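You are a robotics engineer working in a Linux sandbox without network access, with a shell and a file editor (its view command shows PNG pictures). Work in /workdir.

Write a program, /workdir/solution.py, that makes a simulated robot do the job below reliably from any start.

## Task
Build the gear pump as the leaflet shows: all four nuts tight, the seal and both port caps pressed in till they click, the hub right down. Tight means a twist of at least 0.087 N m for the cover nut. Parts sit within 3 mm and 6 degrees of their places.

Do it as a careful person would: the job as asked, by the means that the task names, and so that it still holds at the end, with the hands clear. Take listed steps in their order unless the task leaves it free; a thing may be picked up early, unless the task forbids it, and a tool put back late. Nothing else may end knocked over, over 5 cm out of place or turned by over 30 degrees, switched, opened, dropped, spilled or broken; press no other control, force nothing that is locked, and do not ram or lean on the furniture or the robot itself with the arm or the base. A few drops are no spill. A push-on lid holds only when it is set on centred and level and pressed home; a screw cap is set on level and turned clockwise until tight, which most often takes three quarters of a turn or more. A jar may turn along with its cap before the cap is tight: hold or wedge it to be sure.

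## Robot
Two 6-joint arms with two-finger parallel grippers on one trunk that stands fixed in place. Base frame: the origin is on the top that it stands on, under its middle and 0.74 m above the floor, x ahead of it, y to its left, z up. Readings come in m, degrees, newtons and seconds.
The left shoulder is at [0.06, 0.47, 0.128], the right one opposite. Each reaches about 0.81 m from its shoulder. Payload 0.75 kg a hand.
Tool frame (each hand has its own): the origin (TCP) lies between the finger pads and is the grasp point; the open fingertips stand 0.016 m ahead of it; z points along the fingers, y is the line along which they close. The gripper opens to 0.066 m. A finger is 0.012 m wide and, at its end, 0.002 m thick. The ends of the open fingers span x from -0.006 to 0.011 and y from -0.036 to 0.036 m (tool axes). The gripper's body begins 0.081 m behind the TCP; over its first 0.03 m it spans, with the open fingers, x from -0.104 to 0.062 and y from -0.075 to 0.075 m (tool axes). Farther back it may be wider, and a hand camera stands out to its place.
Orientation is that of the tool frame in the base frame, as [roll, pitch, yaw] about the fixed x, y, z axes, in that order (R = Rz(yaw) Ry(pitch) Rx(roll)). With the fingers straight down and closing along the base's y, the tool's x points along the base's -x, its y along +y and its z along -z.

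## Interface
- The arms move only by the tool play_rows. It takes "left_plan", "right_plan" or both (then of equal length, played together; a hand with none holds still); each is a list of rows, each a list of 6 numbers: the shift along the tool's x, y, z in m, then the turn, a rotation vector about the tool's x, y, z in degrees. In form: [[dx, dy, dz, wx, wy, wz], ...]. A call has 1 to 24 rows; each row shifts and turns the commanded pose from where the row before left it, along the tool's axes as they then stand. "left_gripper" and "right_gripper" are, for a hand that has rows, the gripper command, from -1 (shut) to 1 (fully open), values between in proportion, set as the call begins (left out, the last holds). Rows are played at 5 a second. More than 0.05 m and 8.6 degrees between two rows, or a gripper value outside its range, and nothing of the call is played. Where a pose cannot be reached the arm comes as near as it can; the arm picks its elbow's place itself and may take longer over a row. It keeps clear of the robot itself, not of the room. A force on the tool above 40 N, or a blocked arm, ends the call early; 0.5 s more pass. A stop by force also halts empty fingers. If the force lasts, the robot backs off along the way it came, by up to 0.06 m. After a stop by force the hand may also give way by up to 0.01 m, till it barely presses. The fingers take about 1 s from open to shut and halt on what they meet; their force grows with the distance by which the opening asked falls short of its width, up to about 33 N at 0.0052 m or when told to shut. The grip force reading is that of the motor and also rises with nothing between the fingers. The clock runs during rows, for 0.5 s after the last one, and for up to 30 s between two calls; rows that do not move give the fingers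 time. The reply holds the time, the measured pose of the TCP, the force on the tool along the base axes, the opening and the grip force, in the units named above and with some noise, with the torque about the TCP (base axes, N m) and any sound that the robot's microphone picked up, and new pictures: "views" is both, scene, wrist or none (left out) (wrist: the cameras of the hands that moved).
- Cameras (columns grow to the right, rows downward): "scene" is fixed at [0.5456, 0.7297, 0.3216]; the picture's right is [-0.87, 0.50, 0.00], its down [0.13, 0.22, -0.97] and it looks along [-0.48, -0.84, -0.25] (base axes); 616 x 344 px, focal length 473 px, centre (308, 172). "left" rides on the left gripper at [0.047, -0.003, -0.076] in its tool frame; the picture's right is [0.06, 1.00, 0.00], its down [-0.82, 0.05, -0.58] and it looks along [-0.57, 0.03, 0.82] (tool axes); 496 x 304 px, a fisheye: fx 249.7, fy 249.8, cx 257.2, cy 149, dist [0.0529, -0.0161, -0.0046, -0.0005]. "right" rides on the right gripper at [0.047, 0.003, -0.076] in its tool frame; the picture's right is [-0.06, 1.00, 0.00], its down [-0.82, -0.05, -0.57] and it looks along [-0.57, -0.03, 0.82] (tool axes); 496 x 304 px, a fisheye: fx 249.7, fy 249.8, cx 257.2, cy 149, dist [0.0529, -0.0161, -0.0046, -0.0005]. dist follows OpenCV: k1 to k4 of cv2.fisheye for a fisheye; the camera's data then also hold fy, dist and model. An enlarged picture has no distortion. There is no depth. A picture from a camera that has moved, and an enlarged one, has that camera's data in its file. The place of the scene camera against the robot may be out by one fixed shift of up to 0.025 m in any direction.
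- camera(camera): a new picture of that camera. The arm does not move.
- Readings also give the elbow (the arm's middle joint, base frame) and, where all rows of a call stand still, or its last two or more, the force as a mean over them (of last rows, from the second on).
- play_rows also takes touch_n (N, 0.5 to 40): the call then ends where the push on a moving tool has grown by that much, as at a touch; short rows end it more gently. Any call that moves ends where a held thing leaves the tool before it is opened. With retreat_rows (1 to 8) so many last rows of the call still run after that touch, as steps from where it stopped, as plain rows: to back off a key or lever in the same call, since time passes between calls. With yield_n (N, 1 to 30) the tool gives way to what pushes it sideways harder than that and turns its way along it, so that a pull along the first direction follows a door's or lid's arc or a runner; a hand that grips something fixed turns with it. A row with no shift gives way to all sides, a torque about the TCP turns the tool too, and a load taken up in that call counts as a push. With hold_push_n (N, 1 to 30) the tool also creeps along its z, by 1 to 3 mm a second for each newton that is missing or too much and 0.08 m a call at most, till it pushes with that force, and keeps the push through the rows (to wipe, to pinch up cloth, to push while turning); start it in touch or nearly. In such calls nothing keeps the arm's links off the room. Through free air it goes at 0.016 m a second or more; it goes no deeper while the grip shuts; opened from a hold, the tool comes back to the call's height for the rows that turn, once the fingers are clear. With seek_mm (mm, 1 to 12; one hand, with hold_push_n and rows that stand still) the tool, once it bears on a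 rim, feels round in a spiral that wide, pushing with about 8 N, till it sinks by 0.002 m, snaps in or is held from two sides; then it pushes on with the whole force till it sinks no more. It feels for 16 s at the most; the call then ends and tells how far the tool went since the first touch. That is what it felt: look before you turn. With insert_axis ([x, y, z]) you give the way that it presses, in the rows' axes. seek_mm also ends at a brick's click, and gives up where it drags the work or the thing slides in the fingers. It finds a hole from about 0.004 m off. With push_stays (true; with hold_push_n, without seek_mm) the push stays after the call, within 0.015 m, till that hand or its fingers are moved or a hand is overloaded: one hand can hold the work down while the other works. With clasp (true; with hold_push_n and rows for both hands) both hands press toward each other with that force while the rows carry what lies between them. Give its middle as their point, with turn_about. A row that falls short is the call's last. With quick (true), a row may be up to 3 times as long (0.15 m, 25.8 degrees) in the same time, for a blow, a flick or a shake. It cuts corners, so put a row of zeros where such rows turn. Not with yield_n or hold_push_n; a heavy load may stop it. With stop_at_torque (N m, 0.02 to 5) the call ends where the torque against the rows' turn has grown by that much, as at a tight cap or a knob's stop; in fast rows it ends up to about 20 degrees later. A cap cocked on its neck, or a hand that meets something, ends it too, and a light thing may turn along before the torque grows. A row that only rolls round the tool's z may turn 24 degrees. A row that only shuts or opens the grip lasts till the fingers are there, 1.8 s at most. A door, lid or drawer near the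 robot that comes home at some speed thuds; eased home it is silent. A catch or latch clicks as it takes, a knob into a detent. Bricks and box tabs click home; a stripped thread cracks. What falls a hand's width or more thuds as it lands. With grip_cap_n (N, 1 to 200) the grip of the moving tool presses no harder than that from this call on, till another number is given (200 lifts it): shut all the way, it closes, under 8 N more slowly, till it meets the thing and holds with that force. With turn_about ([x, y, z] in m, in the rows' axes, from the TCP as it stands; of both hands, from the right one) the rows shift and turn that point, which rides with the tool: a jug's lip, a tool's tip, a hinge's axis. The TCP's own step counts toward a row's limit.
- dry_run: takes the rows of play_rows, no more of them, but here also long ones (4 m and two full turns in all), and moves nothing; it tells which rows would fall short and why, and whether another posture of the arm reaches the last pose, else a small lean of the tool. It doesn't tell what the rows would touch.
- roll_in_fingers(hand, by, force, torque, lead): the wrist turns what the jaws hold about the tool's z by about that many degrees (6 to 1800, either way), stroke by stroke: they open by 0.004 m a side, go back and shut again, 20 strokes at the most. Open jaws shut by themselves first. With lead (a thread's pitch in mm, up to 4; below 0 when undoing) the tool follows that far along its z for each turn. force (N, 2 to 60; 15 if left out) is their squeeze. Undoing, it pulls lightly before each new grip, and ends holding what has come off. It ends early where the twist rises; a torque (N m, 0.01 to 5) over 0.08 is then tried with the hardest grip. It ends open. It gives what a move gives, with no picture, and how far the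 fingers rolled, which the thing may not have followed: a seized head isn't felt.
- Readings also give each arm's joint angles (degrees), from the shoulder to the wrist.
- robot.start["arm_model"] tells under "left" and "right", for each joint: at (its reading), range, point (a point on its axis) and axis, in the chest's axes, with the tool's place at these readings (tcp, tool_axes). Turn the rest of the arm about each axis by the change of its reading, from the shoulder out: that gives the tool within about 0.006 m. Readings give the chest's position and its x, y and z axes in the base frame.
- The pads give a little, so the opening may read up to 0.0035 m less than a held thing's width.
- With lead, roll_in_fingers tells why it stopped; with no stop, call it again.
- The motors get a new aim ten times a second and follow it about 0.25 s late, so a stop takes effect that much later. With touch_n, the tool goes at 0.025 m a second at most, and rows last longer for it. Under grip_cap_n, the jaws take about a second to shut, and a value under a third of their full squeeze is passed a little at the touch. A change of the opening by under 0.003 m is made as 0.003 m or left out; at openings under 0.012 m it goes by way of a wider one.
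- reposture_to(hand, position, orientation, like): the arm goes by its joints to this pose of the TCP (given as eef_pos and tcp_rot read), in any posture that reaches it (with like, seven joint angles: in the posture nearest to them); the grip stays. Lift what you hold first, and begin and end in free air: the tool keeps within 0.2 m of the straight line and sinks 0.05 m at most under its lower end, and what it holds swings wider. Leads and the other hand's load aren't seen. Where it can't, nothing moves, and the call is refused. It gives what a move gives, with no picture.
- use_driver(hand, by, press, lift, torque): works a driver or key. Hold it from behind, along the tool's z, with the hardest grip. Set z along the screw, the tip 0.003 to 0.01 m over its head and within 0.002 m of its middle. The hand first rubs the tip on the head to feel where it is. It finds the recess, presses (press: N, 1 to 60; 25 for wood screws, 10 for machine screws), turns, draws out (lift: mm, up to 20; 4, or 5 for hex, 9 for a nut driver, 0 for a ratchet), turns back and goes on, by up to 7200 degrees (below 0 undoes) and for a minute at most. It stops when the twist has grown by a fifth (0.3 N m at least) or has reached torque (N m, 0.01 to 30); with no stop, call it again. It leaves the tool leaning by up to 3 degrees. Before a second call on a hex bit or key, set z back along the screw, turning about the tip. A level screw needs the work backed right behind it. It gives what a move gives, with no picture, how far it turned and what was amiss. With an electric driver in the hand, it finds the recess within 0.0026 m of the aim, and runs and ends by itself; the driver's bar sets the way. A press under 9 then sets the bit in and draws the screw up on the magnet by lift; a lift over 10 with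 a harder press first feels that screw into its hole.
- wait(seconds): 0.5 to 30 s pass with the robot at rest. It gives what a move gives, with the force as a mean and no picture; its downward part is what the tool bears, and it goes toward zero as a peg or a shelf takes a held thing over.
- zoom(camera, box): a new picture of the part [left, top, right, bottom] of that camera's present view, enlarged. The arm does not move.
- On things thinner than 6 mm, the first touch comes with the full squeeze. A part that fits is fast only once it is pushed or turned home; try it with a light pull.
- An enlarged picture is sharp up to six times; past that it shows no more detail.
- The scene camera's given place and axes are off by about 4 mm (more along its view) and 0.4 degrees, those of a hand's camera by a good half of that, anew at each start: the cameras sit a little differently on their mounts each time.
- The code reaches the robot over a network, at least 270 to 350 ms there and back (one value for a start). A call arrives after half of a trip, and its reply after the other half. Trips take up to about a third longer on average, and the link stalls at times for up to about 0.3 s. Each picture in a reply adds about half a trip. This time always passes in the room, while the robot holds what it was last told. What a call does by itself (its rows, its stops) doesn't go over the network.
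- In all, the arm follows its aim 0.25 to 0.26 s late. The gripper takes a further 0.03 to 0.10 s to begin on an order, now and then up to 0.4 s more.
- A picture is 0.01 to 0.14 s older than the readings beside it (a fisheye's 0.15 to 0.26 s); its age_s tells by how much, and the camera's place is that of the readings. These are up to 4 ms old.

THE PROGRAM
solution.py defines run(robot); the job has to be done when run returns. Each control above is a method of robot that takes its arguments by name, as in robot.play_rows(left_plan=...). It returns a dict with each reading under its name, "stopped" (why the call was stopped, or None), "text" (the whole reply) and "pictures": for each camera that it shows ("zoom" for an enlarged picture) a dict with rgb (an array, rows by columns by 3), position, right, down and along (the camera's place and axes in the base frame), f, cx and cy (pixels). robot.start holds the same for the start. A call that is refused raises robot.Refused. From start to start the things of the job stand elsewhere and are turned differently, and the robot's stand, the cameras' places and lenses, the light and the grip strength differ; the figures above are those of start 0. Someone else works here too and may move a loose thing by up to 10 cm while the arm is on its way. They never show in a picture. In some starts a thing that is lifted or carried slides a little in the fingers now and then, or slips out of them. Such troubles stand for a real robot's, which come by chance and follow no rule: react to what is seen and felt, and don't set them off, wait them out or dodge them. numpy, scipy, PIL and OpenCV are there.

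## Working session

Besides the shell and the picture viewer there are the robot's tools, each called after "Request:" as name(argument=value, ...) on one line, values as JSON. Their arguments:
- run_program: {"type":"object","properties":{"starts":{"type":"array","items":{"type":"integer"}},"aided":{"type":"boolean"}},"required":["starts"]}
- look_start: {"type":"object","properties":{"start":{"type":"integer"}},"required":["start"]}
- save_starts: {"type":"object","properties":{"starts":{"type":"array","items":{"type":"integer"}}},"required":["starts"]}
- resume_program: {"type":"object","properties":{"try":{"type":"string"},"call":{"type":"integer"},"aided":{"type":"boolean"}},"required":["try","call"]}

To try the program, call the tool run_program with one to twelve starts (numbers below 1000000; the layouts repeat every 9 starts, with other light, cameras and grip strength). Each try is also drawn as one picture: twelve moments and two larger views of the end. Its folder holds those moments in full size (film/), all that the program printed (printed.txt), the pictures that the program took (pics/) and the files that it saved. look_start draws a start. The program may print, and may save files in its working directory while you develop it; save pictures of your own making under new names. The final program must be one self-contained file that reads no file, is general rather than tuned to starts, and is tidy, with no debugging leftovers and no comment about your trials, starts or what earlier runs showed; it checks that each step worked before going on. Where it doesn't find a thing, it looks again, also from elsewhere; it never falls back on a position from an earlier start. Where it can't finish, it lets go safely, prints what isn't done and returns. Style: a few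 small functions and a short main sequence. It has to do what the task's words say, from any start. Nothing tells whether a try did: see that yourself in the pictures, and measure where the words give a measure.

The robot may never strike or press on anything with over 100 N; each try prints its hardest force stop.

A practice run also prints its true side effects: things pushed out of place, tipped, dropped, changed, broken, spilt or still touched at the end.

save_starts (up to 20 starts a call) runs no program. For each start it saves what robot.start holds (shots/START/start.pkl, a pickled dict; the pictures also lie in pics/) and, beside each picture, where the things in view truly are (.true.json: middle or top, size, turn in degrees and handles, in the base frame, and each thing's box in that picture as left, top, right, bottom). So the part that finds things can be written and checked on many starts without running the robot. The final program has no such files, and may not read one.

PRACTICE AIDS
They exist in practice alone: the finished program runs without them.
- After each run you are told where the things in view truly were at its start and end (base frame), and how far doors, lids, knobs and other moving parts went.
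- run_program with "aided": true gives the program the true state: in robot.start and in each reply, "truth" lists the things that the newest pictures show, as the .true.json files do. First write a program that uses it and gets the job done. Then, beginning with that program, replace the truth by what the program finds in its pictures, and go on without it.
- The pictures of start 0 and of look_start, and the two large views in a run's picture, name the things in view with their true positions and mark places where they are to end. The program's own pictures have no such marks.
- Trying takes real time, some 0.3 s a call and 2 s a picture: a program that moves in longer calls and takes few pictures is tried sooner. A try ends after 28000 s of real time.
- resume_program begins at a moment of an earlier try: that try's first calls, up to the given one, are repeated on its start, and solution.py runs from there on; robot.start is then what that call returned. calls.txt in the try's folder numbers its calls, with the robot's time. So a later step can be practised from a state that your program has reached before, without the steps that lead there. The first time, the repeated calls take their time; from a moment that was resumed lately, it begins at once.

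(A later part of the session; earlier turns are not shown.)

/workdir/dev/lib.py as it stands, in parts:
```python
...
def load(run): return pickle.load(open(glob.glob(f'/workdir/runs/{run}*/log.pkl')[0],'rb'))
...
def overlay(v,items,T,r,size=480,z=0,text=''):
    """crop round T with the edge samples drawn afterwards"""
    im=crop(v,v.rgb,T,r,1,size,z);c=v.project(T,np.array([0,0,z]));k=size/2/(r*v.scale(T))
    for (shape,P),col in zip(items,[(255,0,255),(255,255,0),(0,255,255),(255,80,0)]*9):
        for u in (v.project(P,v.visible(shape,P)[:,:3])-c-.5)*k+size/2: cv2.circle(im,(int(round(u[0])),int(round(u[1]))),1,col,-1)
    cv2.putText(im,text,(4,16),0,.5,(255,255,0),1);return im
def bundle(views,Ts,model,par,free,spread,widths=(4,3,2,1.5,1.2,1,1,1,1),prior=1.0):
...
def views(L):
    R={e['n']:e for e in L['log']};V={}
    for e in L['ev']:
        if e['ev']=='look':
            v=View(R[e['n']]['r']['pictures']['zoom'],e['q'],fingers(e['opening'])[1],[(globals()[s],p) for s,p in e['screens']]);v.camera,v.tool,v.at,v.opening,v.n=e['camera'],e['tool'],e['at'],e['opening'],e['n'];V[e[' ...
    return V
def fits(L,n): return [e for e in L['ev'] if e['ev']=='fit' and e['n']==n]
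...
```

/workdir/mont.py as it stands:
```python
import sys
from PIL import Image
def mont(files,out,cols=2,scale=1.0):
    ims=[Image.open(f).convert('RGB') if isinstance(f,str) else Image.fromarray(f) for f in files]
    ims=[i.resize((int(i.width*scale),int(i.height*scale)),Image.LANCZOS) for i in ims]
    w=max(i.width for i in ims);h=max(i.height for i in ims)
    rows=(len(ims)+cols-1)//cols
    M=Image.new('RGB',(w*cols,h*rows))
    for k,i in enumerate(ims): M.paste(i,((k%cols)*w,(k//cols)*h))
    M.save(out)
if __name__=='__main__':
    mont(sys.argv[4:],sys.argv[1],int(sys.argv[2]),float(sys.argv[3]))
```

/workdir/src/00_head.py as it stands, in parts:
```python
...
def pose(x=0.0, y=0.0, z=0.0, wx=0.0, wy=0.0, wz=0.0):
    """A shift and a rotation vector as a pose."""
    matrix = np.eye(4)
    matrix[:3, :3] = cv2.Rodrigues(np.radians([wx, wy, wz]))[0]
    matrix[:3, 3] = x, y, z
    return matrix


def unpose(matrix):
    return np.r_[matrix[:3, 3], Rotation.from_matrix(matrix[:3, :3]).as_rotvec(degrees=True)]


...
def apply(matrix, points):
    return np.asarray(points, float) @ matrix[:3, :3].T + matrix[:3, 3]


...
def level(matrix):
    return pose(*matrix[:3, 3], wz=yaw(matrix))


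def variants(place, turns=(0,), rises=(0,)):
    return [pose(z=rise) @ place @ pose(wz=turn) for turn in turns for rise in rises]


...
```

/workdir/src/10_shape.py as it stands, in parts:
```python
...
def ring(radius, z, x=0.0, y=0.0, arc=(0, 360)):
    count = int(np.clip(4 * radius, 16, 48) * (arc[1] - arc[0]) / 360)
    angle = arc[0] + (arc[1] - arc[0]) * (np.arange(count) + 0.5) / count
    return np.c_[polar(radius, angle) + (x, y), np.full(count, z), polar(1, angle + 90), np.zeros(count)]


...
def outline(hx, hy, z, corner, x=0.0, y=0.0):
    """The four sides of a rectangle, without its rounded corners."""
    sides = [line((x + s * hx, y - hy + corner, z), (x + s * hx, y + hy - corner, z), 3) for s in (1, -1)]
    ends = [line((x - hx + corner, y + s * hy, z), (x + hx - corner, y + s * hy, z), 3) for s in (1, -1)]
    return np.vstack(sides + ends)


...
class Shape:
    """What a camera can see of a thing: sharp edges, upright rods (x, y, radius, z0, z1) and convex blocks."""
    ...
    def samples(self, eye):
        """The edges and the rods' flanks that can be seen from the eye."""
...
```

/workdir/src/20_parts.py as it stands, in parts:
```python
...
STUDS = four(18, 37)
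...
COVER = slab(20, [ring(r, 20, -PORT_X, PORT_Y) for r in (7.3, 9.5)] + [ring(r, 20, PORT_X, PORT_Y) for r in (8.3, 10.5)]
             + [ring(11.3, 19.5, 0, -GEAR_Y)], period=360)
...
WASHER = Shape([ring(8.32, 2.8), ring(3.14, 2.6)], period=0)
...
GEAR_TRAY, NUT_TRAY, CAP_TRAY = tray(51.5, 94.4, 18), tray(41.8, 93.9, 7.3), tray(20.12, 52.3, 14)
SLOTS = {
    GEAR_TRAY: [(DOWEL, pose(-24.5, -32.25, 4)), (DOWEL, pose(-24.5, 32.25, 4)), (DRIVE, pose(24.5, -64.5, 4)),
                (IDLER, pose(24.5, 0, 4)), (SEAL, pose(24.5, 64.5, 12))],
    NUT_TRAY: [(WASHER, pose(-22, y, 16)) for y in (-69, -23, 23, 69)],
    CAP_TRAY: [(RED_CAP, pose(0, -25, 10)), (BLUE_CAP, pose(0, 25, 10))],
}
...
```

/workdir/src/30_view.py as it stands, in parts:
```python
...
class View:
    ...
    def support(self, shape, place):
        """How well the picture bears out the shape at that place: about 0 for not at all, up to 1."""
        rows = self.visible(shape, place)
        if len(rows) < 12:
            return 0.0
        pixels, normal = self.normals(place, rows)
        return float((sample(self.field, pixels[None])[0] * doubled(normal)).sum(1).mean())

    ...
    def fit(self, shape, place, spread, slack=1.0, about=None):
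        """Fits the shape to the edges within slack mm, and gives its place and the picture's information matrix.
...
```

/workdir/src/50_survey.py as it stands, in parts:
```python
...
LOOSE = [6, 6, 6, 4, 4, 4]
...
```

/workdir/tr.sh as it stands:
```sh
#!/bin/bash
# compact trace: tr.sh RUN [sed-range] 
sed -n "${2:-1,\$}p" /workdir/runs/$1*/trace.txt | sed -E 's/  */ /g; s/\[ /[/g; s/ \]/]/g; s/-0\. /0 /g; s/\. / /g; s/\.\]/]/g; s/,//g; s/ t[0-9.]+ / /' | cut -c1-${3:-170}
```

View /tmp/a.png

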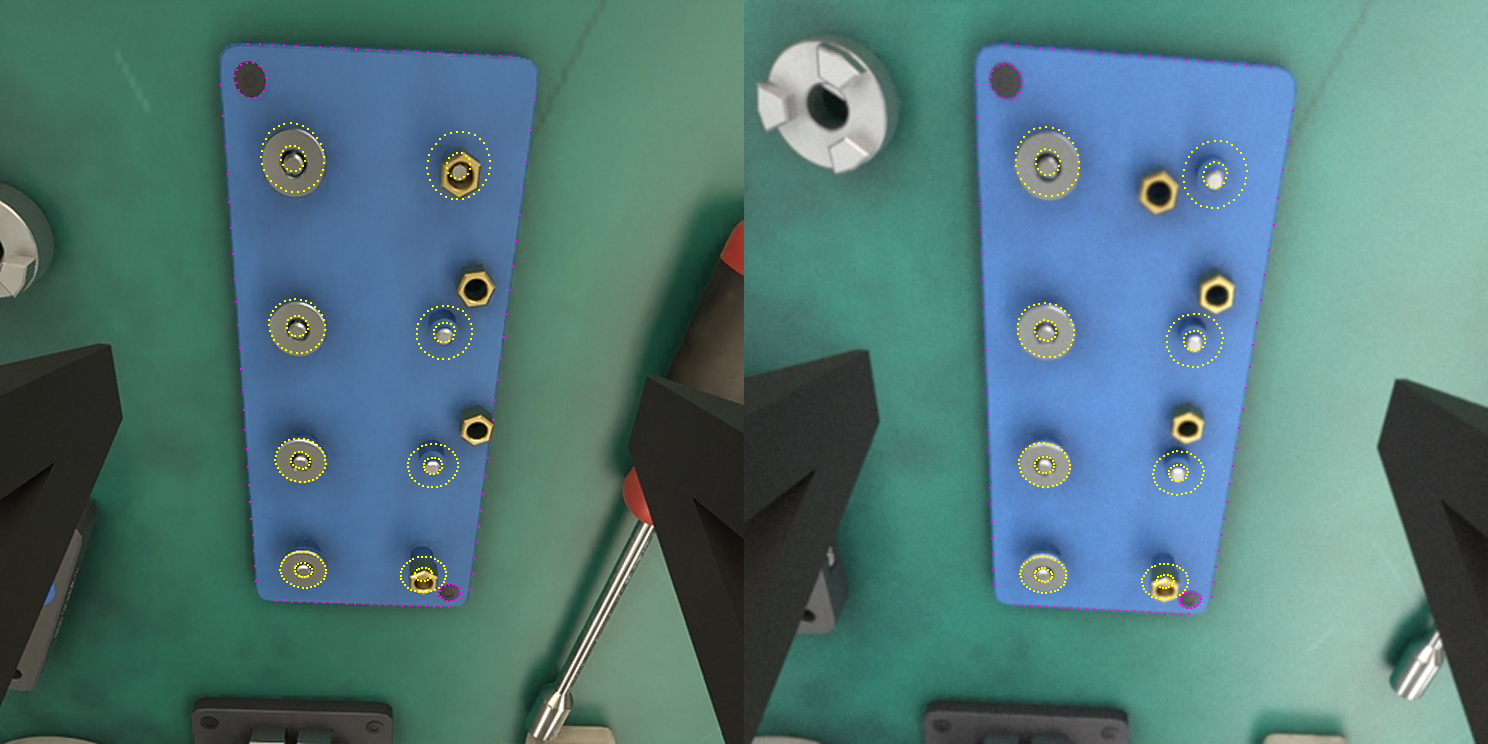

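```bash
cd /workdir/dev; cat > z2.py <<'E'
from lib import *
def moved(rows,P): return np.c_[apply(P,rows[:,:3]),rows[:,3:]@P[:3,:3].T]
for r in ['019_start4','020_start5','021_start0','021_start4','021_start5','021_start8']:
    L=load(r);V=views(L)
    for name in 'NUT_TRAY','GEAR_TRAY','CAP_TRAY':
        es=[e for e in L['ev'] if e['ev']=='fit' and e['shape']==name]
        if not es: continue
        e=es[-1];v=V[e['n']];v.camera=e['camera'];v.tool=e['tool'];S=globals()[name]
        P=max(variants(e['place'],(0,180)),key=lambda w:np.mean([v.support(t,w@s) for t,s in SLOTS[S]]))
        eye=apply(inv(P),v.camera[:3,3])
        cont=[moved(t.samples(apply(inv(s),eye)),s) for t,s in SLOTS[S]]
        far=S.edges[(abs(S.edges[:,1]-eye[1])>30)|(S.edges[:,2]>S.edges[0,2])]
        out=[]
        for F in S,Shape([S.edges]+cont),Shape([far]+cont),Shape([far]):
            Q=v.fit(F,P,LOOSE)[0];u=unpose(Q);out.append((np.round(u[2],1),np.round(unpose(inv(level(Q))@Q)[3:5],1),round(v.support(F,Q),2)))
        fz=[x for x in L['ev'] if x['ev']=='fit' and x['shape']=='FIXTURE' and x['n']<e['n']][-1]['place'][2,3]
        print(r,name,round(fz-30,1),*out)
E
python3 z2.py | sed -E 's/np.float64//g; s/array//g; s/  +/ /g'
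```

```text
019_start4 GEAR_TRAY -0.3 ((-4.1), ([ 1.6, -2.7]), 0.36) ((-4.9), ([ 2. , -2.9]), 0.1) ((-4.1), ([ 1.9, -2.7]), 0.1) ((-2.9), ([ 1.1, -3. ]), 0.46)
019_start4 CAP_TRAY -0.3 ((2.4), ([-0.1, -0.4]), 0.99) ((1.9), ([0.5, 0.1]), 0.89) ((2.0), ([0.4, 0.1]), 0.89) ((2.6), ([-0.1, -0.4]), 0.99)
020_start5 GEAR_TRAY -0.6 ((-0.4), ([-0.2, 0.1]), 0.95) ((0.1), ([-0.2, -0.4]), 0.77) ((0.1), ([-0.2, -0.4]), 0.76) ((-0.3), ([-0.1, 0. ]), 0.95)
020_start5 CAP_TRAY -0.6 ((0.4), ([0.2, 0. ]), 0.99) ((0.3), ([0.1, 0.2]), 0.89) ((0.3), ([0.1, 0.1]), 0.88) ((0.3), ([ 0.4, -0.1]), 0.99)
021_start0 NUT_TRAY 0.1 ((2.1), ([-1.2, -0.5]), 0.95) ((2.9), ([-0.4, 0.1]), 0.81) ((1.0), ([-0.9, -0.3]), 0.77) ((2.1), ([-1.3, -0.5]), 0.94)
021_start0 GEAR_TRAY -0.3 ((4.4), ([-0.3, -0.1]), 0.97) ((5.1), ([-0.4, -0.6]), 0.79) ((5.2), ([-0.4, -0.6]), 0.78) ((4.5), ([-0.1, -0.2]), 0.97)
021_start0 CAP_TRAY -0.3 ((2.3), ([-0.2, 0.1]), 0.99) ((1.7), ([ 0.5, -0.1]), 0.92) ((2.0), ([ 0.4, -0.1]), 0.92) ((2.5), ([-0.1, -0.1]), 0.99)
021_start4 NUT_TRAY -0.3 ((0.7), ([-1.2, -0.3]), 0.97) ((1.5), ([-0.3, 0.2]), 0.84) ((-0.5), ([-0.9, -0.2]), 0.81) ((0.5), ([-1.3, -0.4]), 0.97)
021_start4 GEAR_TRAY 0.2 ((-1.1), ([-0.2, -0.1]), 0.92) ((-0.4), ([-0.2, -0.6]), 0.74) ((-0.4), ([-0.2, -0.6]), 0.73) ((-1.0), ([ 0. , -0.1]), 0.93)
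021_start4 CAP_TRAY 0.2 ((3.1), ([-0.2, 0.3]), 0.99) ((2.6), ([0.4, 0.1]), 0.9) ((2.8), ([0.3, 0. ]), 0.89) ((3.2), ([-0.1, 0.3]), 0.99)
021_start5 NUT_TRAY 0.4 ((0.7), ([-1. , -0.3]), 0.97) ((1.1), ([-0.4, 0.2]), 0.85) ((-0.5), ([-0.8, -0.2]), 0.83) ((0.6), ([-1.2, -0.3]), 0.97)
021_start5 GEAR_TRAY -0.1 ((1.2), ([-0.1, -0. ]), 0.95) ((1.7), ([-0.1, -0.5]), 0.76) ((1.7), ([-0.1, -0.5]), 0.75) ((1.3), ([ 0.1, -0.1]), 0.95)
021_start5 CAP_TRAY -0.1 ((1.0), ([-0.3, -0.2]), 0.99) ((0.6), ([-0.1, 0.1]), 0.91) ((-0.1), ([0.2, 0.1]), 0.9) ((0.6), ([-0.4, 0.1]), 0.99)
021_start8 NUT_TRAY -0.6 ((4.6), ([-1. , -0.1]), 0.97) ((5.3), ([-0.3, 0.5]), 0.81) ((4.1), ([-0.6, 0.2]), 0.79) ((4.6), ([-1. , -0.1]), 0.96)
021_start8 GEAR_TRAY -0.0 ((-0.9), ([-0.1, 0. ]), 0.97) ((-0.3), ([-0.2, -0.6]), 0.79) ((-0.3), ([-0.1, -0.6]), 0.78) ((-0.8), ([ 0.1, -0. ]), 0.97)
021_start8 CAP_TRAY -0.0 ((2.3), ([-0.2, 0.2]), 0.99) ((1.9), ([0.4, 0. ]), 0.92) ((2.1), ([0.3, 0. ]), 0.92) ((2.4), ([-0.1, 0.1]), 0.99)
```

```bash
cd /workdir/dev; cat > z3.py <<'E'
from lib import *
for r in ['021_start4','021_start5','021_start8']:
    L=load(r);V=views(L);print(r)
    for name in 'WASHER','NUT','SEAL','RED_CAP','BLUE_CAP':
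      S=globals()[name];seen=set();out=[]
      for e in L['ev']:
        if e['ev']=='fit' and e['shape']==name and e['n'] not in seen:
            seen.add(e['n']);v=V[e['n']];v.camera=e['camera'];v.tool=e['tool']
            if v.support(S,e['place'])<0.6 or v.focal<800: continue
            Q=e['place']
            for _ in range(3): Q=v.fit(S,Q,[3,3,5,.2,.2,3],0.4)[0]
            out.append(f"{e['n']}:{'o' if v.opening>60 else 'n' if v.opening>2*S.radius+2 else 'H'}{e['place'][2,3]:.1f}{(Q-e['place'])[2,3]:+.1f}")
      print(' ',name,*out[:22])
E
python3 z3.py
```

```text
021_start4
  WASHER 259:o16.9+0.3 264:n17.2+0.4 269:H106.3+0.2 277:o76.6+2.9 279:o16.9+0.3 283:n17.0+0.2 288:H106.4+0.4 296:o76.8+3.1 298:o16.7-0.2 302:n16.8+0.1 307:H108.6+0.5 315:o78.2+0.8 317:o16.7-0.4 321:n16.6-0.0 326:H107.4+0.2 335:o80.5-0.2
  NUT 337:o8.0-2.6 339:o8.1+0.9 343:n8.4+1.3 348:H107.8+1.2 354:H95.9+0.8 449:o81.5+0.3 451:o16.0+0.1 453:o16.2+1.9 457:n16.4+1.9 462:H108.1+0.2 553:o81.3+2.1 555:o8.0+1.9 576:o8.0-3.7 578:o8.1+0.5 584:n8.2+1.6 589:H111.4+0.3 672:o79.5+2.3 674:o16.0+4.0 699:o16.0-0.5 701:o16.1+0.8 704:n16.3+0.8 709:H107.5+0.0
  SEAL 862:o11.7+0.8 868:n11.8+0.0 911:o0.1+0.7 919:n0.9+1.1
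  RED_CAP 805:o11.8+0.1 832:o75.0+0.2
  BLUE_CAP 834:o11.9+0.8 840:n12.0+0.3
021_start5
  WASHER 283:o17.1+1.2 288:n17.4+0.3 293:H107.7+0.4 300:o79.0+0.7 302:o16.9+0.4 305:n17.0+0.1 310:H106.6+0.3 318:o77.2+3.2 320:o16.9+0.4 324:n16.8-0.0 329:H108.4+0.4 337:o79.0+0.0 339:o16.7-0.1 344:n16.7-0.0 350:H106.2+0.1 358:o81.0-0.3
  NUT 360:o8.0-2.2 362:o8.1+1.1 366:n8.3+1.4 371:H107.3+1.6 458:o16.0-5.4 460:o15.9-6.2 464:n15.8-5.2 470:o8.2+1.6 474:n8.4+2.0 479:H104.8+1.5 581:o82.0+1.2 583:o0.0+1.9 585:o-0.2+9.1
  SEAL
  RED_CAP
  BLUE_CAP
021_start8
  WASHER 266:o17.8-0.9 271:n17.2-0.7 276:H106.2-0.0 280:H95.1-1.3 284:H93.6-0.7 293:o78.1+0.1 295:o17.9-0.4 299:n17.4-0.6 304:H102.6-0.1 310:H95.7-0.3 315:H93.0-0.2 322:o77.5+1.0 324:o17.9-0.5 328:n17.5-0.5 333:H102.7-0.0 341:o75.8+2.8 343:o18.0-0.3 347:n17.7-0.3 353:H97.7-0.1 359:H95.1-0.7 365:H96.6-0.3 374:o78.8+0.0
  NUT 376:o0.0+2.6 378:o-0.1+8.6 383:n-0.3-0.4 387:o8.1+0.9 390:n8.2+1.2 395:H102.5+0.8 485:o80.1+1.4 487:o16.0+1.8 489:o16.1+0.9 493:n16.3+1.3 498:H99.3+0.2 605:o16.0-7.4 607:o15.9-7.0 611:n16.0-6.2 617:o8.1+0.7 621:n8.3+1.4 626:H98.7+0.6 716:o16.0+2.8 730:o8.0-3.9 732:o8.0+0.6 736:n8.2+0.6 741:H99.2-0.3
  SEAL 926:o11.7+0.6 931:n12.3+0.2
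  RED_CAP 839:o11.4+0.5 869:H86.6-1.4 900:o74.0+0.8
  BLUE_CAP 902:o11.4+0.9 906:n11.5+0.2 924:o74.3-0.2
```

```bash
cd /workdir/dev; cat > z4.py <<'E'
from lib import *
import zlib,io,pickle
ims=[]
for r,ns in (('021_start8',(276,280,284,310)),('021_start4',(269,288,348,354))):
    L=load(r);V=views(L)
    # fixture place from the check screens
    F=next(p for e in L['ev'] if e['ev']=='look' and e['side']=='left' for s,p in e['screens'] if s=='FIXTURE')
    print(unpose(F))
    for n in ns:
        v=V[n];e=fits(L,n)[0];S=globals()[e['shape']]
        st=Shape([ring(1.87,63,x,y) for x,y in STUDS]+[ring(2.86,62,x,y) for x,y in STUDS],[(x,y,2.86,48,62) for x,y in STUDS])
        ims.append(overlay(v,[(S,e['place']),(st,F),(COVER,F@pose(z=28))],e['place'],24,380,text=str(n)))
mont(ims,'/tmp/a.png',4)
E
python3 z4.py
```

```text
[108.44  12.27  27.72   0.     0.    -0.67]
[121.07  20.97  28.99   0.     0.     1.06]
```

View /tmp/a.png

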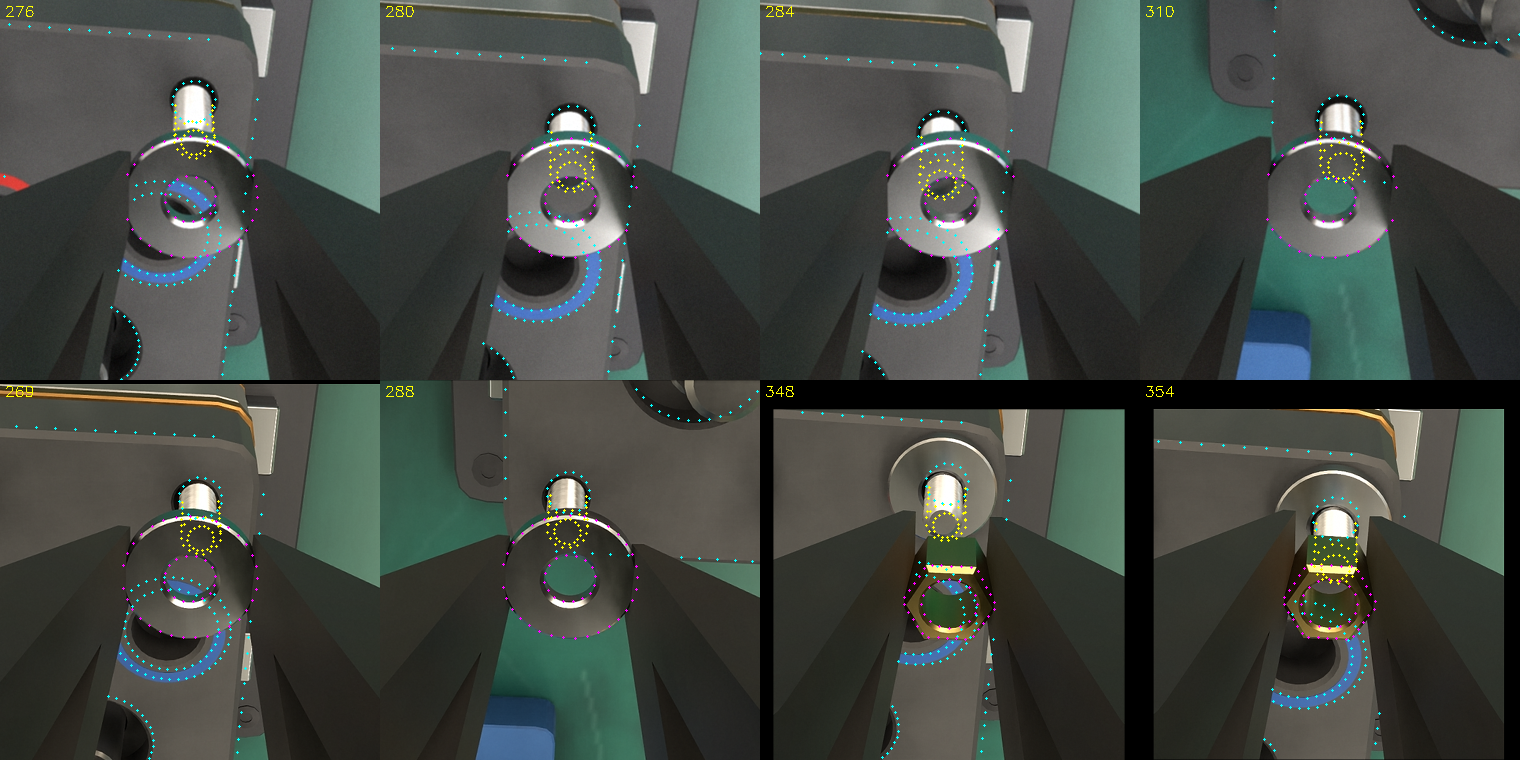

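```bash
cd /workdir; n=$(grep -n "^STEP 5" runs/021_start5/trace.txt | cut -d: -f1); ./tr.sh 021_start5 $((n-4)),$((n+70)) 150 | grep -v "look f\|search@.*IDLER.* sup 0.[0-9]*$XX" | cut -c1-140;  n=$(grep -n "^STEP 1 " runs/021_start0/trace.txt | cut -d: -f1); ./tr.sh 021_start0 $((n-14)),$((n+40)) 150 | grep -v "look f\|fit@" | cut -c1-140
```

```text
 search@171 DRIVE [112 2.8 21.2 0.8] d [-0.3 -0.9 -8.9 0.1 0 0.2] sup 0.75
CHECK drive gear 0.75 [-0.34 -0.9 1.1 0.11 0.01 0.19]
SNAP 171
STEP 5 idler gear t 418.9
 172 r mv [68.4 -208.5 75.3] err [-0.9 -1.2 2.2] [0.3 0 -0.1] F [1.0 -0.1 2.2] w 65.6 
 174 r mv [68.5 -205.7 67.2] err [-1.5 -0.5 2] [0.4 0 -0.1] F [-0.8 0.3 1.6] w 24.4 
 177 r ARR [68.5 -205.7 53.2] err [0.3 0.7 1.2] [0.3 0.1 -0] F [0.9 0.3 3.5] w 24.4 
 179 r mv [68.4 -205.5 40.1] err [0.3 -0.5 0.6] [0.1 0 -0.4] F [1.7 -0.8 1.1] w 24.4 
 180 grip 0.0 -> w 11.0 f 32.9 [68.2 -206.2 40.5]
 181 r mv [68.4 -205.5 65.1] err [-0.9 -0.7 -0.9] [0.1 0 -0.2] F [-1.3 1.3 -5.5] w 11.0 
 183 r mv [112.1 32.2 97.5] err [-0.2 0.9 -5] [-0.1 0.1 -0] F [0.8 2.5 1.6] w 11.0 
 fit@184 IDLER [111.9 30.1 56 15.8] d [-0.1 -0.6 -0.1 -0.3 0.2 0.3] sup 0.69
 187 r ARR [112 32.6 78.6] err [0.5 0.3 -0.4] [-0.1 0 0.2] F [0.4 1.7 1.2] w 11.0 
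 188 r mv [112 32.6 70.4] err [-0.1 0.2 0.4] [-0.2 0 0.3] F [-0.1 0.0 1.7] w 11.0 
 189 r mv [112 32.6 60.6] err [-0.3 -0.2 2.5] [-0.1 -0.1 0.3] F [1.1 -0.6 6.5] w 11.0 
 190 r mv [112 32.6 82.6] err [-0.4 -0.2 -2.5] [-0.2 0 -0.1] F [-0.2 -0.4 -4.9] w 11.0 
 fit@191 IDLER [111.6 29.5 43.6 15.1] d [0 -0.1 0 -0.1 0.1 -0.3] sup 0.66
 193 r ARR [113.2 32.6 78.6] err [-0.2 -0.5 -0.9] [-0.2 0 -0.1] F [-0.1 -2.2 0.4] w 11.0 
 194 r mv [113.2 32.6 70.4] err [-1 0.7 -0.7] [0 0 -0] F [0.5 1.2 2.4] w 11.0 
 195 r mv [113.2 32.6 60.6] err [-1.3 0.1 2.4] [0 0 -0] F [0.6 0.4 6.6] w 11.0 
 196 r mv [113.2 32.6 82.6] err [-1.3 -0.2 -2.6] [-0.2 -0.1 -0.1] F [-0.2 2.4 -5.1] w 11.0 
 fit@197 IDLER [111.9 29.5 43.5 15.3] d [0 -0.1 0 -0.2 0 -0] sup 0.69
 200 r ARR [111.4 33.6 78.7] err [0.6 -0.2 0.4] [-0.2 -0.1 0.4] F [0.9 1.0 0.8] w 11.0 
 201 r mv [111.4 33.6 70.4] err [0.4 -0.1 0.6] [-0.2 -0.1 0.2] F [0.5 0.3 2.2] w 11.0 
 202 r mv [111.4 33.6 60.7] err [0.3 -0.5 2.9] [-0.3 -0.1 0.3] F [-0.1 -1.9 6.4] w 11.0 
 203 r mv [111.4 33.6 82.7] err [-0.1 0.3 -2.6] [-0.2 -0.1 -0.2] F [0.3 0.0 -4.5] w 11.0 
 fit@204 IDLER [111.3 30.7 43.5 14.7] d [-0.1 -0.5 0 -0.7 0.2 -0.5] sup 0.67
 207 r ARR [111.3 31.6 78.7] err [0.2 -0.7 -0.7] [-0.3 0.2 -0.2] F [0.5 -1.5 0.7] w 11.0 
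 208 r mv [111.3 31.6 70.4] err [0.2 2.4 4.4] [0.4 0 -0.2] F [0.6 4.1 8.9] w 11.0 
 209 r mv [111.3 31.6 82.7] err [0.1 -0.3 -3.1] [-0.2 0.2 -0.2] F [0.4 0.0 -5.2] w 11.0 
 fit@210 IDLER [111.5 28.4 43.2 15.1] d [-0.1 -0.1 0.2 -0.3 0.1 -0.2] sup 0.3
 211 r ARR [112.5 34.5 78.6] err [-0.1 0 0.3] [0 -0.1 0.1] F [0.7 0.8 1.0] w 11.0 
 212 r mv [112.5 34.5 70.3] err [-0.5 1 5.6] [0.4 -0.1 0.1] F [0.4 1.6 10.5] w 11.0 
 213 r mv [112.5 34.5 82.6] err [-1 -0.3 -2.1] [-0.2 0.1 -0.1] F [0.1 0.0 -3.7] w 11.0 
 fit@214 IDLER [111.7 30.6 44 15.5] d [0 0 -0.1 -0.1 0 0.2] sup 0.68
 215 r ARR [110.7 33.4 78.6] err [0.1 0.1 0.6] [0 -0.2 -0] F [0.9 0.6 1.8] w 11.0 
 216 r mv [110.7 33.4 70.4] err [0.4 -0.5 0.7] [0 -0.3 0] F [0.0 0.1 1.2] w 11.0 
 217 r mv [110.7 33.4 60.6] err [0.7 -0.4 3] [0.1 -0.4 -0] F [0.9 -0.9 5.8] w 11.0 
 218 r mv [110.7 33.4 82.6] err [-0.3 -0.7 -2.5] [-0.3 0 -0.2] F [0.6 0.8 -4.0] w 11.0 
 fit@219 IDLER [110.6 29.1 43.5 15.3] d [0 -0.1 0 -0.1 0 0] sup 0.6
 220 r ARR [112.5 32.3 78.7] err [-0.3 0 -0.1] [-0.2 -0.1 0] F [0.7 0.7 1.6] w 11.0 
 221 r mv [112.5 32.3 70.4] err [-1.1 -0.3 0.6] [-0.2 -0.1 0.1] F [0.6 1.8 1.8] w 11.0 
 222 r mv [112.5 32.3 60.7] err [-1.1 -0.1 1.4] [-0.1 -0.2 0.1] F [-0.5 1.3 1.7] w 11.0 
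 223 grip 20.0 -> w 20.0 f 0.1 [111.1 32.2 61]
 224 r mv [112.5 32.3 114.8] err [-1.7 0.9 0.2] [0 0 -0.1] F [-0.6 -0.8 -3.0] w 20.0 
 225 r mv [112.1 19.8 115] err [-0.2 0.8 -0.5] [0 0.1 -0] F [-0.7 -8.8 -1.9] w 65.8 
CHECK idler gear 0.81 [-0.16 -0.34 1.47 -0.12 0.01 -0.45]
SNAP 226
STEP 6 wear plate t 555.0
 227 r mv [140 -330 220] err [-0.4 4.9 3.6] [0.7 -0.4 0] F [0.0 4.0 2.4] w 65.8 
 search@228 PLATE [178 -168.7 17.1 2.7] d [-1.1 0.3 1.1 0 0 -1.3] sup 0.95
 229 r mv [178 -168.7 45.6] err [-1.1 0.5 4.7] [0.2 -0.3 -0.2] F [0.4 0.4 1.9] w 65.8 
 search@59 DOWEL [123.4 20.4 59.3 -1] d [0 -2.2 -4.6 -5.9 0.2 -0.4] sup 0.6
 62 r ARR [123.7 24.9 61.3] err [-0.1 0.7 0.1] [0 0.1 0.2] F [0.6 0.4 0.7] w 6.4 
 63 r mv [123.7 24.9 53] err [-0.1 0.9 0.1] [0.2 -0.1 0.1] F [1.2 1.0 1.6] w 6.4 
 64 r mv [123.7 24.9 46.3] err [-0.1 0.8 0.7] [0.2 -0.1 0] F [0.3 1.1 2.4] w 6.4 
 65 r mv [123.7 24.9 45.3] err [0.1 0.6 0.4] [0.1 -0.1 -0.2] F [0.5 -2.0 9.2] w 6.4 {'push': 6}
 66 r mv [123.7 24.9 45.6] err [0 0.5 0.1] [0.1 -0.1 -0.3] F [0.7 -1.4 5.1] w 6.4 
 67 grip 16.0 -> w 16.6 f 0.1 [123 25.6 44.8]
 68 r mv [123.7 24.9 115.9] err [-1.4 0.6 -1.5] [-0.1 0 -0.1] F [-0.4 0.2 -3.3] w 16.6 
 69 r mv [123.7 11.4 115] err [0.8 0.7 -1] [-0.1 -0.1 -0.3] F [0.5 10.1 0.3] w 66.0 
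 search@70 DOWEL [123.3 21.2 15.8 -0.1] d [-0.5 -0.2 -6.5 0 0 0] sup 0.61
CHECK dowel 0.61 [-0.45 -0.23 1.53 -0.04 -0.01 0]
SNAP 70
STEP 1 dowel t 171.9
 71 r mv [13.6 -173.8 77.4] err [-0.7 -0.2 0.2] [0.3 -0.2 -0.4] F [0.8 0.9 2.4] w 66.0 
 search@72 DOWEL [11.8 -174.1 4.4 0] d [-1.8 -0.3 -0.1 0 0 0] sup 0.61
 73 r mv [11.7 -171.1 69.4] err [-0.8 0.5 -0] [0.3 0.1 0] F [0.5 0.5 1.0] w 20.2 
 74 r ARR [11.7 -171.1 55.4] err [-0.6 0.8 0.4] [0.5 0 -0.1] F [1.8 0.5 1.6] w 20.2 
 search@75 DOWEL [11.7 -173.8 4.2 0] d [-0.1 0.2 -0.1 0 0 0] sup 0.6
 76 r mv [11.6 -170.8 36.2] err [-0.9 1.2 1.3] [0.5 -0.2 -0.3] F [0.8 0.2 2.7] w 20.2 
 77 grip 0.0 -> w 6.4 f 33.3 [11.1 -170.3 36.8]
 78 r mv [11.6 -170.8 61.2] err [-1.3 0.1 -0.6] [0.1 0 -0.2] F [0.9 -0.2 -3.9] w 6.4 
 80 r mv [82.7 24.9 96.8] err [1 1.5 0.7] [-0.1 0.1 -0.2] F [-0.8 1.3 2.3] w 6.4 
 search@81 DOWEL [83.8 23.2 63.5 -0.2] d [0.1 0.2 -1.4 0.2 0 0.1] sup 0.55
 84 r ARR [82.7 25.5 63] err [0.5 -0.1 0.1] [-0.2 0.2 0.1] F [0.3 0.1 2.4] w 6.4 
 85 r mv [82.7 25.5 54.7] err [-0.1 0.2 4.8] [-0.1 0.2 -0.1] F [1.0 0.7 9.7] w 6.4 
 86 r mv [82.7 25.5 67] err [-0.3 -1.2 -2.9] [-0.4 -0.1 -0.1] F [-0.1 0.9 -3.7] w 6.4 
 search@87 DOWEL [82.4 21.6 37.3 -0.5] d [-0.1 1.4 6 6 -0.1 -0.3] sup 0.48
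 89 r ARR [83.9 25.2 63.1] err [0.2 0.5 0.1] [-0.1 -0.1 0] F [0.4 0.4 2.3] w 6.4 
 90 r mv [83.9 25.2 54.8] err [-1.4 1.2 -0.1] [0 0 0] F [0.1 0.7 1.1] w 6.4 
 91 r mv [83.9 25.2 48.1] err [-1.2 1 2.5] [0 0 -0] F [-0.3 0.4 5.4] w 6.4 
 92 r mv [83.9 25.2 67.1] err [-1.5 -0.5 -2.1] [-0.2 -0.2 0.1] F [-0.4 -0.5 -3.9] w 6.4 
 search@93 DOWEL [82.5 14.7 24.2 -0.1] d [0 -6.2 -7.9 -16 0.1 -0.2] sup 0.45
 94 r ARR [82.1 26.1 63.2] err [0.4 0.4 0.3] [-0.2 -0.3 0] F [0.6 0.6 1.6] w 6.4 
 95 r mv [82.1 26.1 54.9] err [0.2 1.3 0.4] [0 -0.4 0] F [0.6 0.1 3.6] w 6.4 
 96 r mv [82.1 26.1 48.2] err [0.2 1 4.6] [0.1 -0.4 -0] F [0.2 0.2 6.7] w 6.4 
 97 r mv [82.1 26.1 67.2] err [-0.9 -0.6 -2.6] [-0.2 -0.3 0] F [-0.5 1.1 -3.1] w 6.4 
 search@98 DOWEL [81.4 18 28 0.3] d [0.1 -3.9 -3.7 -8.5 -0.1 0.4] sup 0.57
 100 r ARR [82.1 23.9 63.2] err [-0.4 0.6 0.1] [0.2 -0.1 -0] F [0.8 0.8 1.0] w 6.4 
 101 r mv [82.1 23.9 55] err [0.4 2.1 1.5] [0.6 -0.2 -0.1] F [0.8 1.8 2.1] w 6.4 
 102 r mv [82.1 23.9 48.2] err [0.3 2.1 2.6] [0.5 -0.2 -0.3] F [2.2 1.5 3.0] w 6.4 
 103 r mv [82.1 23.9 67.2] err [-1.3 0.5 -2.9] [0.1 -0.3 -0.2] F [-0.4 -0.5 -3.6] w 6.4 
```

```bash
cd /workdir/dev; cat > z2.py <<'E'
from lib import *
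def moved(rows,P): return np.c_[apply(P,rows[:,:3]),rows[:,3:]@P[:3,:3].T]
vs=[];Ts=[]
for r in ['021_start0','021_start4','021_start5','021_start8']:
    L=load(r);V=views(L);S=NUT_TRAY
    e=[e for e in L['ev'] if e['ev']=='fit' and e['shape']=='NUT_TRAY'][-1];v=V[e['n']];v.camera=e['camera'];v.tool=e['tool']
    P=max(variants(e['place'],(0,180)),key=lambda w:np.mean([v.support(t,w@s) for t,s in SLOTS[S]]))
    vs.append(v);Ts.append(level(P));print(unpose(P))
def model(p):
    e=[outline(p['hx'],p['hy'],7.3,6,p['ox'],p['oy'])]+[ring(4.12,p['sz'],s*p['sx']+p['ox'],-s*p['sy']+p['oy']) for s in (1,-1)]
    return Shape(e+[moved(WASHER.edges,s) for t,s in SLOTS[NUT_TRAY]])
par=dict(hx=41.8,hy=93.9,sx=33.7,sy=85.7,sz=8.3,ox=0,oy=0)
for free in (['hx','hy','sx','sy'],['hx','hy','sx','sy','oy','ox']):
  T2,p=bundle(vs,Ts,model,par,free,np.array([5,5,5,.1,.1,2]))
  for v,T in zip(vs,T2):
    S=Shape([model(dict(p,ox=0,oy=0)).edges[:len(NUT_TRAY.edges)]]);Q=v.fit(S,T,LOOSE)[0];print(unpose(T),unpose(Q))
E
python3 z2.py | sed -E 's/np.float64//g; s/array//g; s/  +/ /g'
```

```text
[149.33 240.04 2.14 -1.18 -0.51 -0.01]
[147.21 246.2 0.68 -1.17 -0.35 1.16]
[138.54 239.07 0.69 -1.04 -0.32 -0.14]
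[141.63 235.86 4.56 -1. -0.06 -0.78]
{'hx': 41.84, 'hy': 94.94, 'sx': 34.03, 'sy': 86.83} support [0.82, 0.86, 0.86, 0.82]
[149.44 239.18 1.2 -0.18 0.02 -0.1 ] [149.36 239.09 1.06 -0.38 0.04 -0.08]
[147.34 245.33 -0.14 -0.15 0.04 1.05] [147.27 245.26 -0.35 -0.38 0.21 1.08]
[138.69 238.17 -0.47 -0.16 0.03 -0.2 ] [138.59 238.13 -0.33 -0.22 0.18 -0.2 ]
[141.74 235. 3.57 -0.12 0.04 -0.84] [141.67 234.93 3.6 -0.21 0.42 -0.83]
{'hx': 41.8, 'hy': 95.02, 'sx': 33.93, 'sy': 86.92, 'oy': -0.26, 'ox': -0.18} support [0.84, 0.86, 0.87, 0.83]
[149.55 239.37 1.41 -0.07 0. -0.08] [149.37 239.07 1.23 -0.2 0.06 -0.06]
[147.44 245.53 0.04 -0.03 0.02 1.06] [147.27 245.24 -0.19 -0.21 0.24 1.1 ]
[138.8 238.37 -0.26 -0.04 0.02 -0.18] [138.59 238.11 -0.16 -0.04 0.19 -0.17]
[141.86 235.19 3.74 -0.02 0.03 -0.82] [141.68 234.92 3.76 -0.04 0.41 -0.81]
```

```bash
cd /workdir; n=$(grep -n "^STEP 13" runs/021_start4/trace.txt | cut -d: -f1); ./tr.sh 021_start4 $((n+14)),$((n+92)) 150 | grep -v "look f\|grip 18" | cut -c1-120 | awk 'NR<30 || NR>42'; for r in 4 8 5; do grep " nut [0-9]" runs/021_start$r/trace.txt | tr -d '[]' | awk '{if($2==180){printf "\n"}; if($2%360==180 && $2<2400) printf "%s,%s,%s  ",$5,$6,$7}'; done
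```

```text
 461 l mv [103.8 -16.7 107.1] err [2 0.5 1] [0 -0.2 0.4] F [1.0 0.7 1.7] w 9.0 
 fit@462 NUT [105.7 -15.7 108.1 61.2] d [0.1 0.1 0 0 0.1 -0.3] sup 0.73
 search@462 NUT [105.9 -17.6 105.5 60.9] d [-1.6 -0.9 -2.5 -1.7 3 -0.6] sup 0.76
 466 l ARR [103.9 -16.8 94.1] err [0.2 -0.2 -0.7] [0 0.1 0.2] F [0.8 -2.1 2.7] w 9.0 
 467 l mv [103.9 -16.8 87.1] err [0 0.4 0.4] [0.3 0 0.2] F [0.3 -0.2 9.2] w 9.0 
 468 l mv [103.9 -16.8 86.1] err [0 0.3 1.3] [0 -0.1 0.1] F [-0.3 -3.6 11.2] w 9.0 {'push': 3}
 471 l mv [103.8 -16.4 83] err [-1.4 -0.7 -2.7] [0.2 0.1 0.3] F [0.7 -2.4 2.7] w 18.0 
 474 grip 0.0 -> w 15.8 f 30.8 [103 -16.7 80]
 nut 180 0.07 15.8 [-0.06 -0.24 0.23]
 478 grip 0.0 -> w 15.8 f 30.5 [103.3 -17.4 80.6]
 nut 360 0.08 9.0 [0.34 -0.21 1.3]
 482 grip 0.0 -> w 9.0 f 31.3 [103.8 -16.2 81.6]
 nut 540 0.07 9.0 [-0.55 0.08 0.86]
 486 grip 0.0 -> w 9.3 f 30.5 [104.1 -15.6 81.6]
 nut 720 0.1 9.3 [-1.27 0.67 1.27]
 490 grip 0.0 -> w 9.0 f 31.2 [102.6 -17 81.3]
 nut 900 0.08 9.0 [0.82 0.86 1.1]
 494 grip 0.0 -> w 9.0 f 30.7 [103 -16.4 81.4]
 nut 1080 0.1 9.0 [0.33 0.64 0.98]
 498 grip 0.0 -> w 9.3 f 31.0 [103.7 -15.1 81.5]
 nut 1260 0.12 9.3 [-1.05 0.69 0.97]
 502 grip 0.0 -> w 9.0 f 30.8 [103 -16.4 81.7]
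 nut 1440 0.1 9.0 [0.3 0.5 1.08]
 506 grip 0.0 -> w 9.0 f 30.8 [103.2 -16.4 81.6]
 nut 1470 0.09 9.0 [-0.23 0.56 1.47]
 nut 1500 0.07 9.0 [-0.18 0.71 1.37]
 nut 1530 0.09 9.0 [-0.05 0.67 1.37]
 nut 1560 0.07 9.0 [0.06 0.73 1.27]
 nut 1590 0.08 9.0 [0.18 0.68 1.27]
 nut 1950 0.07 9.0 [0.17 0.9 1.37]
 nut 1980 0.06 9.0 [0.23 0.81 1.28]
 533 grip 0.0 -> w 9.0 f 31.1 [103 -16.3 81.5]
 nut 2010 0.07 9.0 [-0.36 0.94 1.38]
 nut 2040 0.05 9.0 [-0.09 1.11 1.37]
 nut 2070 0.08 9.0 [0.04 1.16 1.28]
 nut 2100 0.09 9.0 [0.36 1.01 1.37]
 nut 2130 0.05 9.0 [0.42 0.89 1.29]
 nut 2160 0.05 9.0 [0.51 0.74 1.28]
 542 grip 0.0 -> w 9.3 f 31.0 [103.5 -15.4 81.8]
 nut 2190 0.07 9.3 [0.56 0.26 1.5]
 nut 2220 0.07 9.3 [0.31 0.04 1.39]
 nut 2250 0.08 9.3 [0.05 0 1.39]
 nut 2280 0.08 9.3 [-0.27 0.18 1.28]
 nut 2310 0.08 9.3 [-0.48 0.32 1.27]
 nut 2340 0.24 9.6 [-0.06 0.67 1.27]
 551 l mv [103.8 -16.4 116.5] err [-0.4 1.2 -2.5] [0.5 0.2 -0.2] F [-0.2 -0.4 -3.9] w 18.3 
 552 l mv [103.8 -6.4 115] err [-1.4 -0.3 -0.4] [-0.1 0.1 -0.3] F [0.5 -10.5 0.7] w 65.7 
 search@553 NUT [103 -15.8 81.3 47.7] d [0.1 0.9 -4.7 0 0 -13.4] sup 0.67
CHECK nut 0.67 [0.11 0.94 1.28 -0.02 0.01 -13.37]
SNAP 553

1.28,1.26,2.48  0.23,1.16,2.07  0.61,1.35,1.78  -0.77,1.23,1.45  -0.82,1.57,1.44  0.15,1.38,1.46  
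-0.06,-0.24,0.23  -0.55,0.08,0.86  0.82,0.86,1.1  -1.05,0.69,0.97  0.28,0.47,1.19  0.23,0.81,1.28  -0.06,0.67,1.27  
0.16,1.76,1.29  0.33,1.45,0.98  -0.2,0.88,1.27  -0.1,0.89,1.07  0.08,1.11,1.36  0.01,0.98,1.57  
-0.59,0.44,-0.4  -0.15,0.02,0.88  0.35,-0.05,1.28  0.67,0.09,0.91  0.2,0.19,1.19  0.58,0.4,1.29  0.36,0.16,1.39  
0.81,1.12,1.05  0.01,0.6,1.15  0.02,0.82,1.25  0.31,0.5,1.05  0.2,0.89,1.45  0.41,1.02,1.15  
0.37,1.42,1.17  0.07,0.59,1.07  -0.23,0.59,0.97  -0.2,0.58,0.96  0.2,1.01,0.86  0.08,0.56,1.17  
1.17,0.6,1.28  0.36,0.62,1.19  0.5,0.59,1.09  0.32,0.55,1.27  0.67,0.56,1.28  1.01,0.63,1.18  
-0.76,1.17,1.15  -0.18,0.29,0.84  0.09,-0.35,0.95  -0.52,1.38,0.95  -0.48,0.2,1.05  -0.54,0.26,1.04  
0.31,0.19,1.  0.09,0.25,0.98  0.33,0.65,1.08  -0.66,0.45,1.21  -0.27,0.43,1.  -0.37,0.41,1.11  
-0.17,0.82,0.36  -0.26,0.04,1.15  -0.47,0.78,1.15  -1.06,0.02,1.25  -0.78,0.25,1.46  -0.67,0.68,1.15  -0.85,0.25,1.05  
```

```bash
cd /workdir/dev; python3 - <<'E'
from lib import *
L=load('021_start4')
for e in L['log']:
    if e.get('r') and 'heard' in e['r']: print(e['n'],repr(e['r']['heard']))
print(L['log'][850]['r'].keys())
import json
for s in range(9):
    T={}
    for f in sorted(glob.glob(f'/workdir/shots/{s}/pics/*.true.json')):
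        d=json.load(open(f));d=d if isinstance(d,list) else d.get('things',d)
        for t in d: T[(t['name'],tuple(t.get('centre',t.get('top',[]))))]=t
    print(s,[(k[0][:9],[int(1000*x) for x in k[1]],int(t.get('yaw',0)),t.get('tilt','')) for k,t in T.items() if any(w in k[0] for w in('hub','front','plate','case','nut'))])
E
cat ../runs/021_start4/printed.txt | tail -5; tail -3 ../runs/021_start4/calls.txt | cut -c1-200
```

```text
823 'snap'
851 'snap'
dict_keys(['stopped', 'text', 'clock', 'left_eef_pos', 'left_tcp_rot', 'left_force', 'left_wrist_torque', 'left_gripper_width', 'left_grasp_force', 'left_joint angles', 'left_elbow', 'right_eef_pos', 'right_tcp_rot', 'right_force', 'right_wrist_torque', 'right_gripper_width', 'right_grasp_force', 'right_joint angles', 'right_elbow', "right joints allow a turn about the tool's z of", 'chest position', 'chest axes', 'heard', 'truth', 'pictures'])
0 [('wear plat', [170, -299, 18], 90, 0), ('wear plat', [175, -166, 18], 93, 0), ('gear case', [265, -132, 10], 88, 0), ('front cov', [63, 146, 10], 99, 0), ('coupling ', [55, 271, 11], 113, 0), ('cover nut', [158, 177, 13], 84, 0), ('cover nut', [180, 223, 13], 81, 0), ('cover nut', [155, 273, 13], 91, 0)]
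1 [('wear plat', [174, -298, 18], 89, 0), ('wear plat', [169, -169, 18], 88, 0), ('gear case', [290, -146, 10], 102, 0), ('front cov', [-26, 144, 10], 88, 0), ('coupling ', [79, 271, 11], 116, 0), ('cover nut', [139, 173, 13], 98, 180), ('cover nut', [167, 217, 21], 90, 0), ('cover nut', [158, 243, 13], 88, 0)]
2 [('wear plat', [170, -299, 18], 90, 0), ('wear plat', [164, -168, 18], 85, 0), ('gear case', [267, -210, 10], 97, 0), ('front cov', [-14, 212, 10], 118, 0), ('coupling ', [74, 294, 11], 80, 0), ('cover nut', [177, 192, 13], 92, 0), ('cover nut', [157, 235, 13], 83, 0), ('cover nut', [171, 281, 13], 104, 0), ('cover nut', [182, 308, 13], 89, 0)]
3 [('wear plat', [170, -299, 18], 90, 0), ('wear plat', [157, -184, 17], 89, 17), ('gear case', [248, -118, 10], 99, 0), ('front cov', [-39, 118, 10], 65, 0), ('coupling ', [81, 215, 11], 98, 0), ('cover nut', [157, 167, 13], 80, 0), ('cover nut', [166, 232, 13], -20, 180), ('cover nut', [171, 247, 13], -34, 90)]
4 [('wear plat', [169, -305, 18], 87, 0), ('wear plat', [170, -171, 18], 90, 0), ('gear case', [269, -94, 10], 111, 0), ('front cov', [2, 153, 10], 67, 0), ('coupling ', [33, 282, 11], 89, 0), ('cover nut', [167, 171, 21], 90, 0), ('cover nut', [181, 230, 13], 84, 0), ('cover nut', [175, 277, 13], 70, 0), ('cover nut', [167, 309, 21], 90, 0)]
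5 [('wear plat', [170, -299, 18], 90, 0), ('wear plat', [179, -170, 18], 92, 0), ('gear case', [274, -197, 10], 96, 0), ('front cov', [12, 148, 10], 69, 0), ('coupling ', [1, 334, 11], 100, 0), ('cover nut', [158, 178, 13], 104, 0), ('cover nut', [172, 230, 13], 78, 0), ('cover nut', [158, 259, 13], 84, 0)]
6 [('wear plat', [176, -303, 18], 96, 0), ('wear plat', [170, -171, 18], 90, 0), ('gear case', [297, -101, 10], 95, 0), ('front cov', [57, 164, 10], 92, 0), ('cover nut', [167, 171, 21], 90, 0), ('cover nut', [160, 231, 13], 98, 0), ('cover nut', [181, 283, 13], 95, 0), ('cover nut', [153, 295, 13], 90, 0)]
7 [('wear plat', [162, -295, 18], 92, 0), ('wear plat', [170, -171, 18], 90, 0), ('gear case', [257, -138, 10], 75, 0), ('front cov', [-6, 215, 10], 106, 0), ('coupling ', [74, 269, 11], 90, 0), ('cover nut', [175, 184, 13], 105, 0), ('cover nut', [154, 213, 13], 88, 0), ('cover nut', [178, 241, 13], 91, 0)]
8 [('wear plat', [170, -299, 18], 90, 0), ('wear plat', [167, -169, 18], 92, 0), ('gear case', [260, -227, 10], 63, 0), ('front cov', [14, 181, 10], 92, 0), ('coupling ', [66, 318, 11], 60, 0), ('cover nut', [167, 171, 21], 90, 0), ('cover nut', [169, 233, 13], 88, 0), ('cover nut', [172, 277, 13], 92, 0)]
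  File "solution.py", line 967, in install
    raise Trouble(f"no {part.name} could be found and taken")
<run_path>.Trouble: no seal could be found and taken

calls 928 clock 2067.6 real 2682
926 2062.2 s zoom
927 2067.6 s play_rows
928 2068.1 s zoom
```

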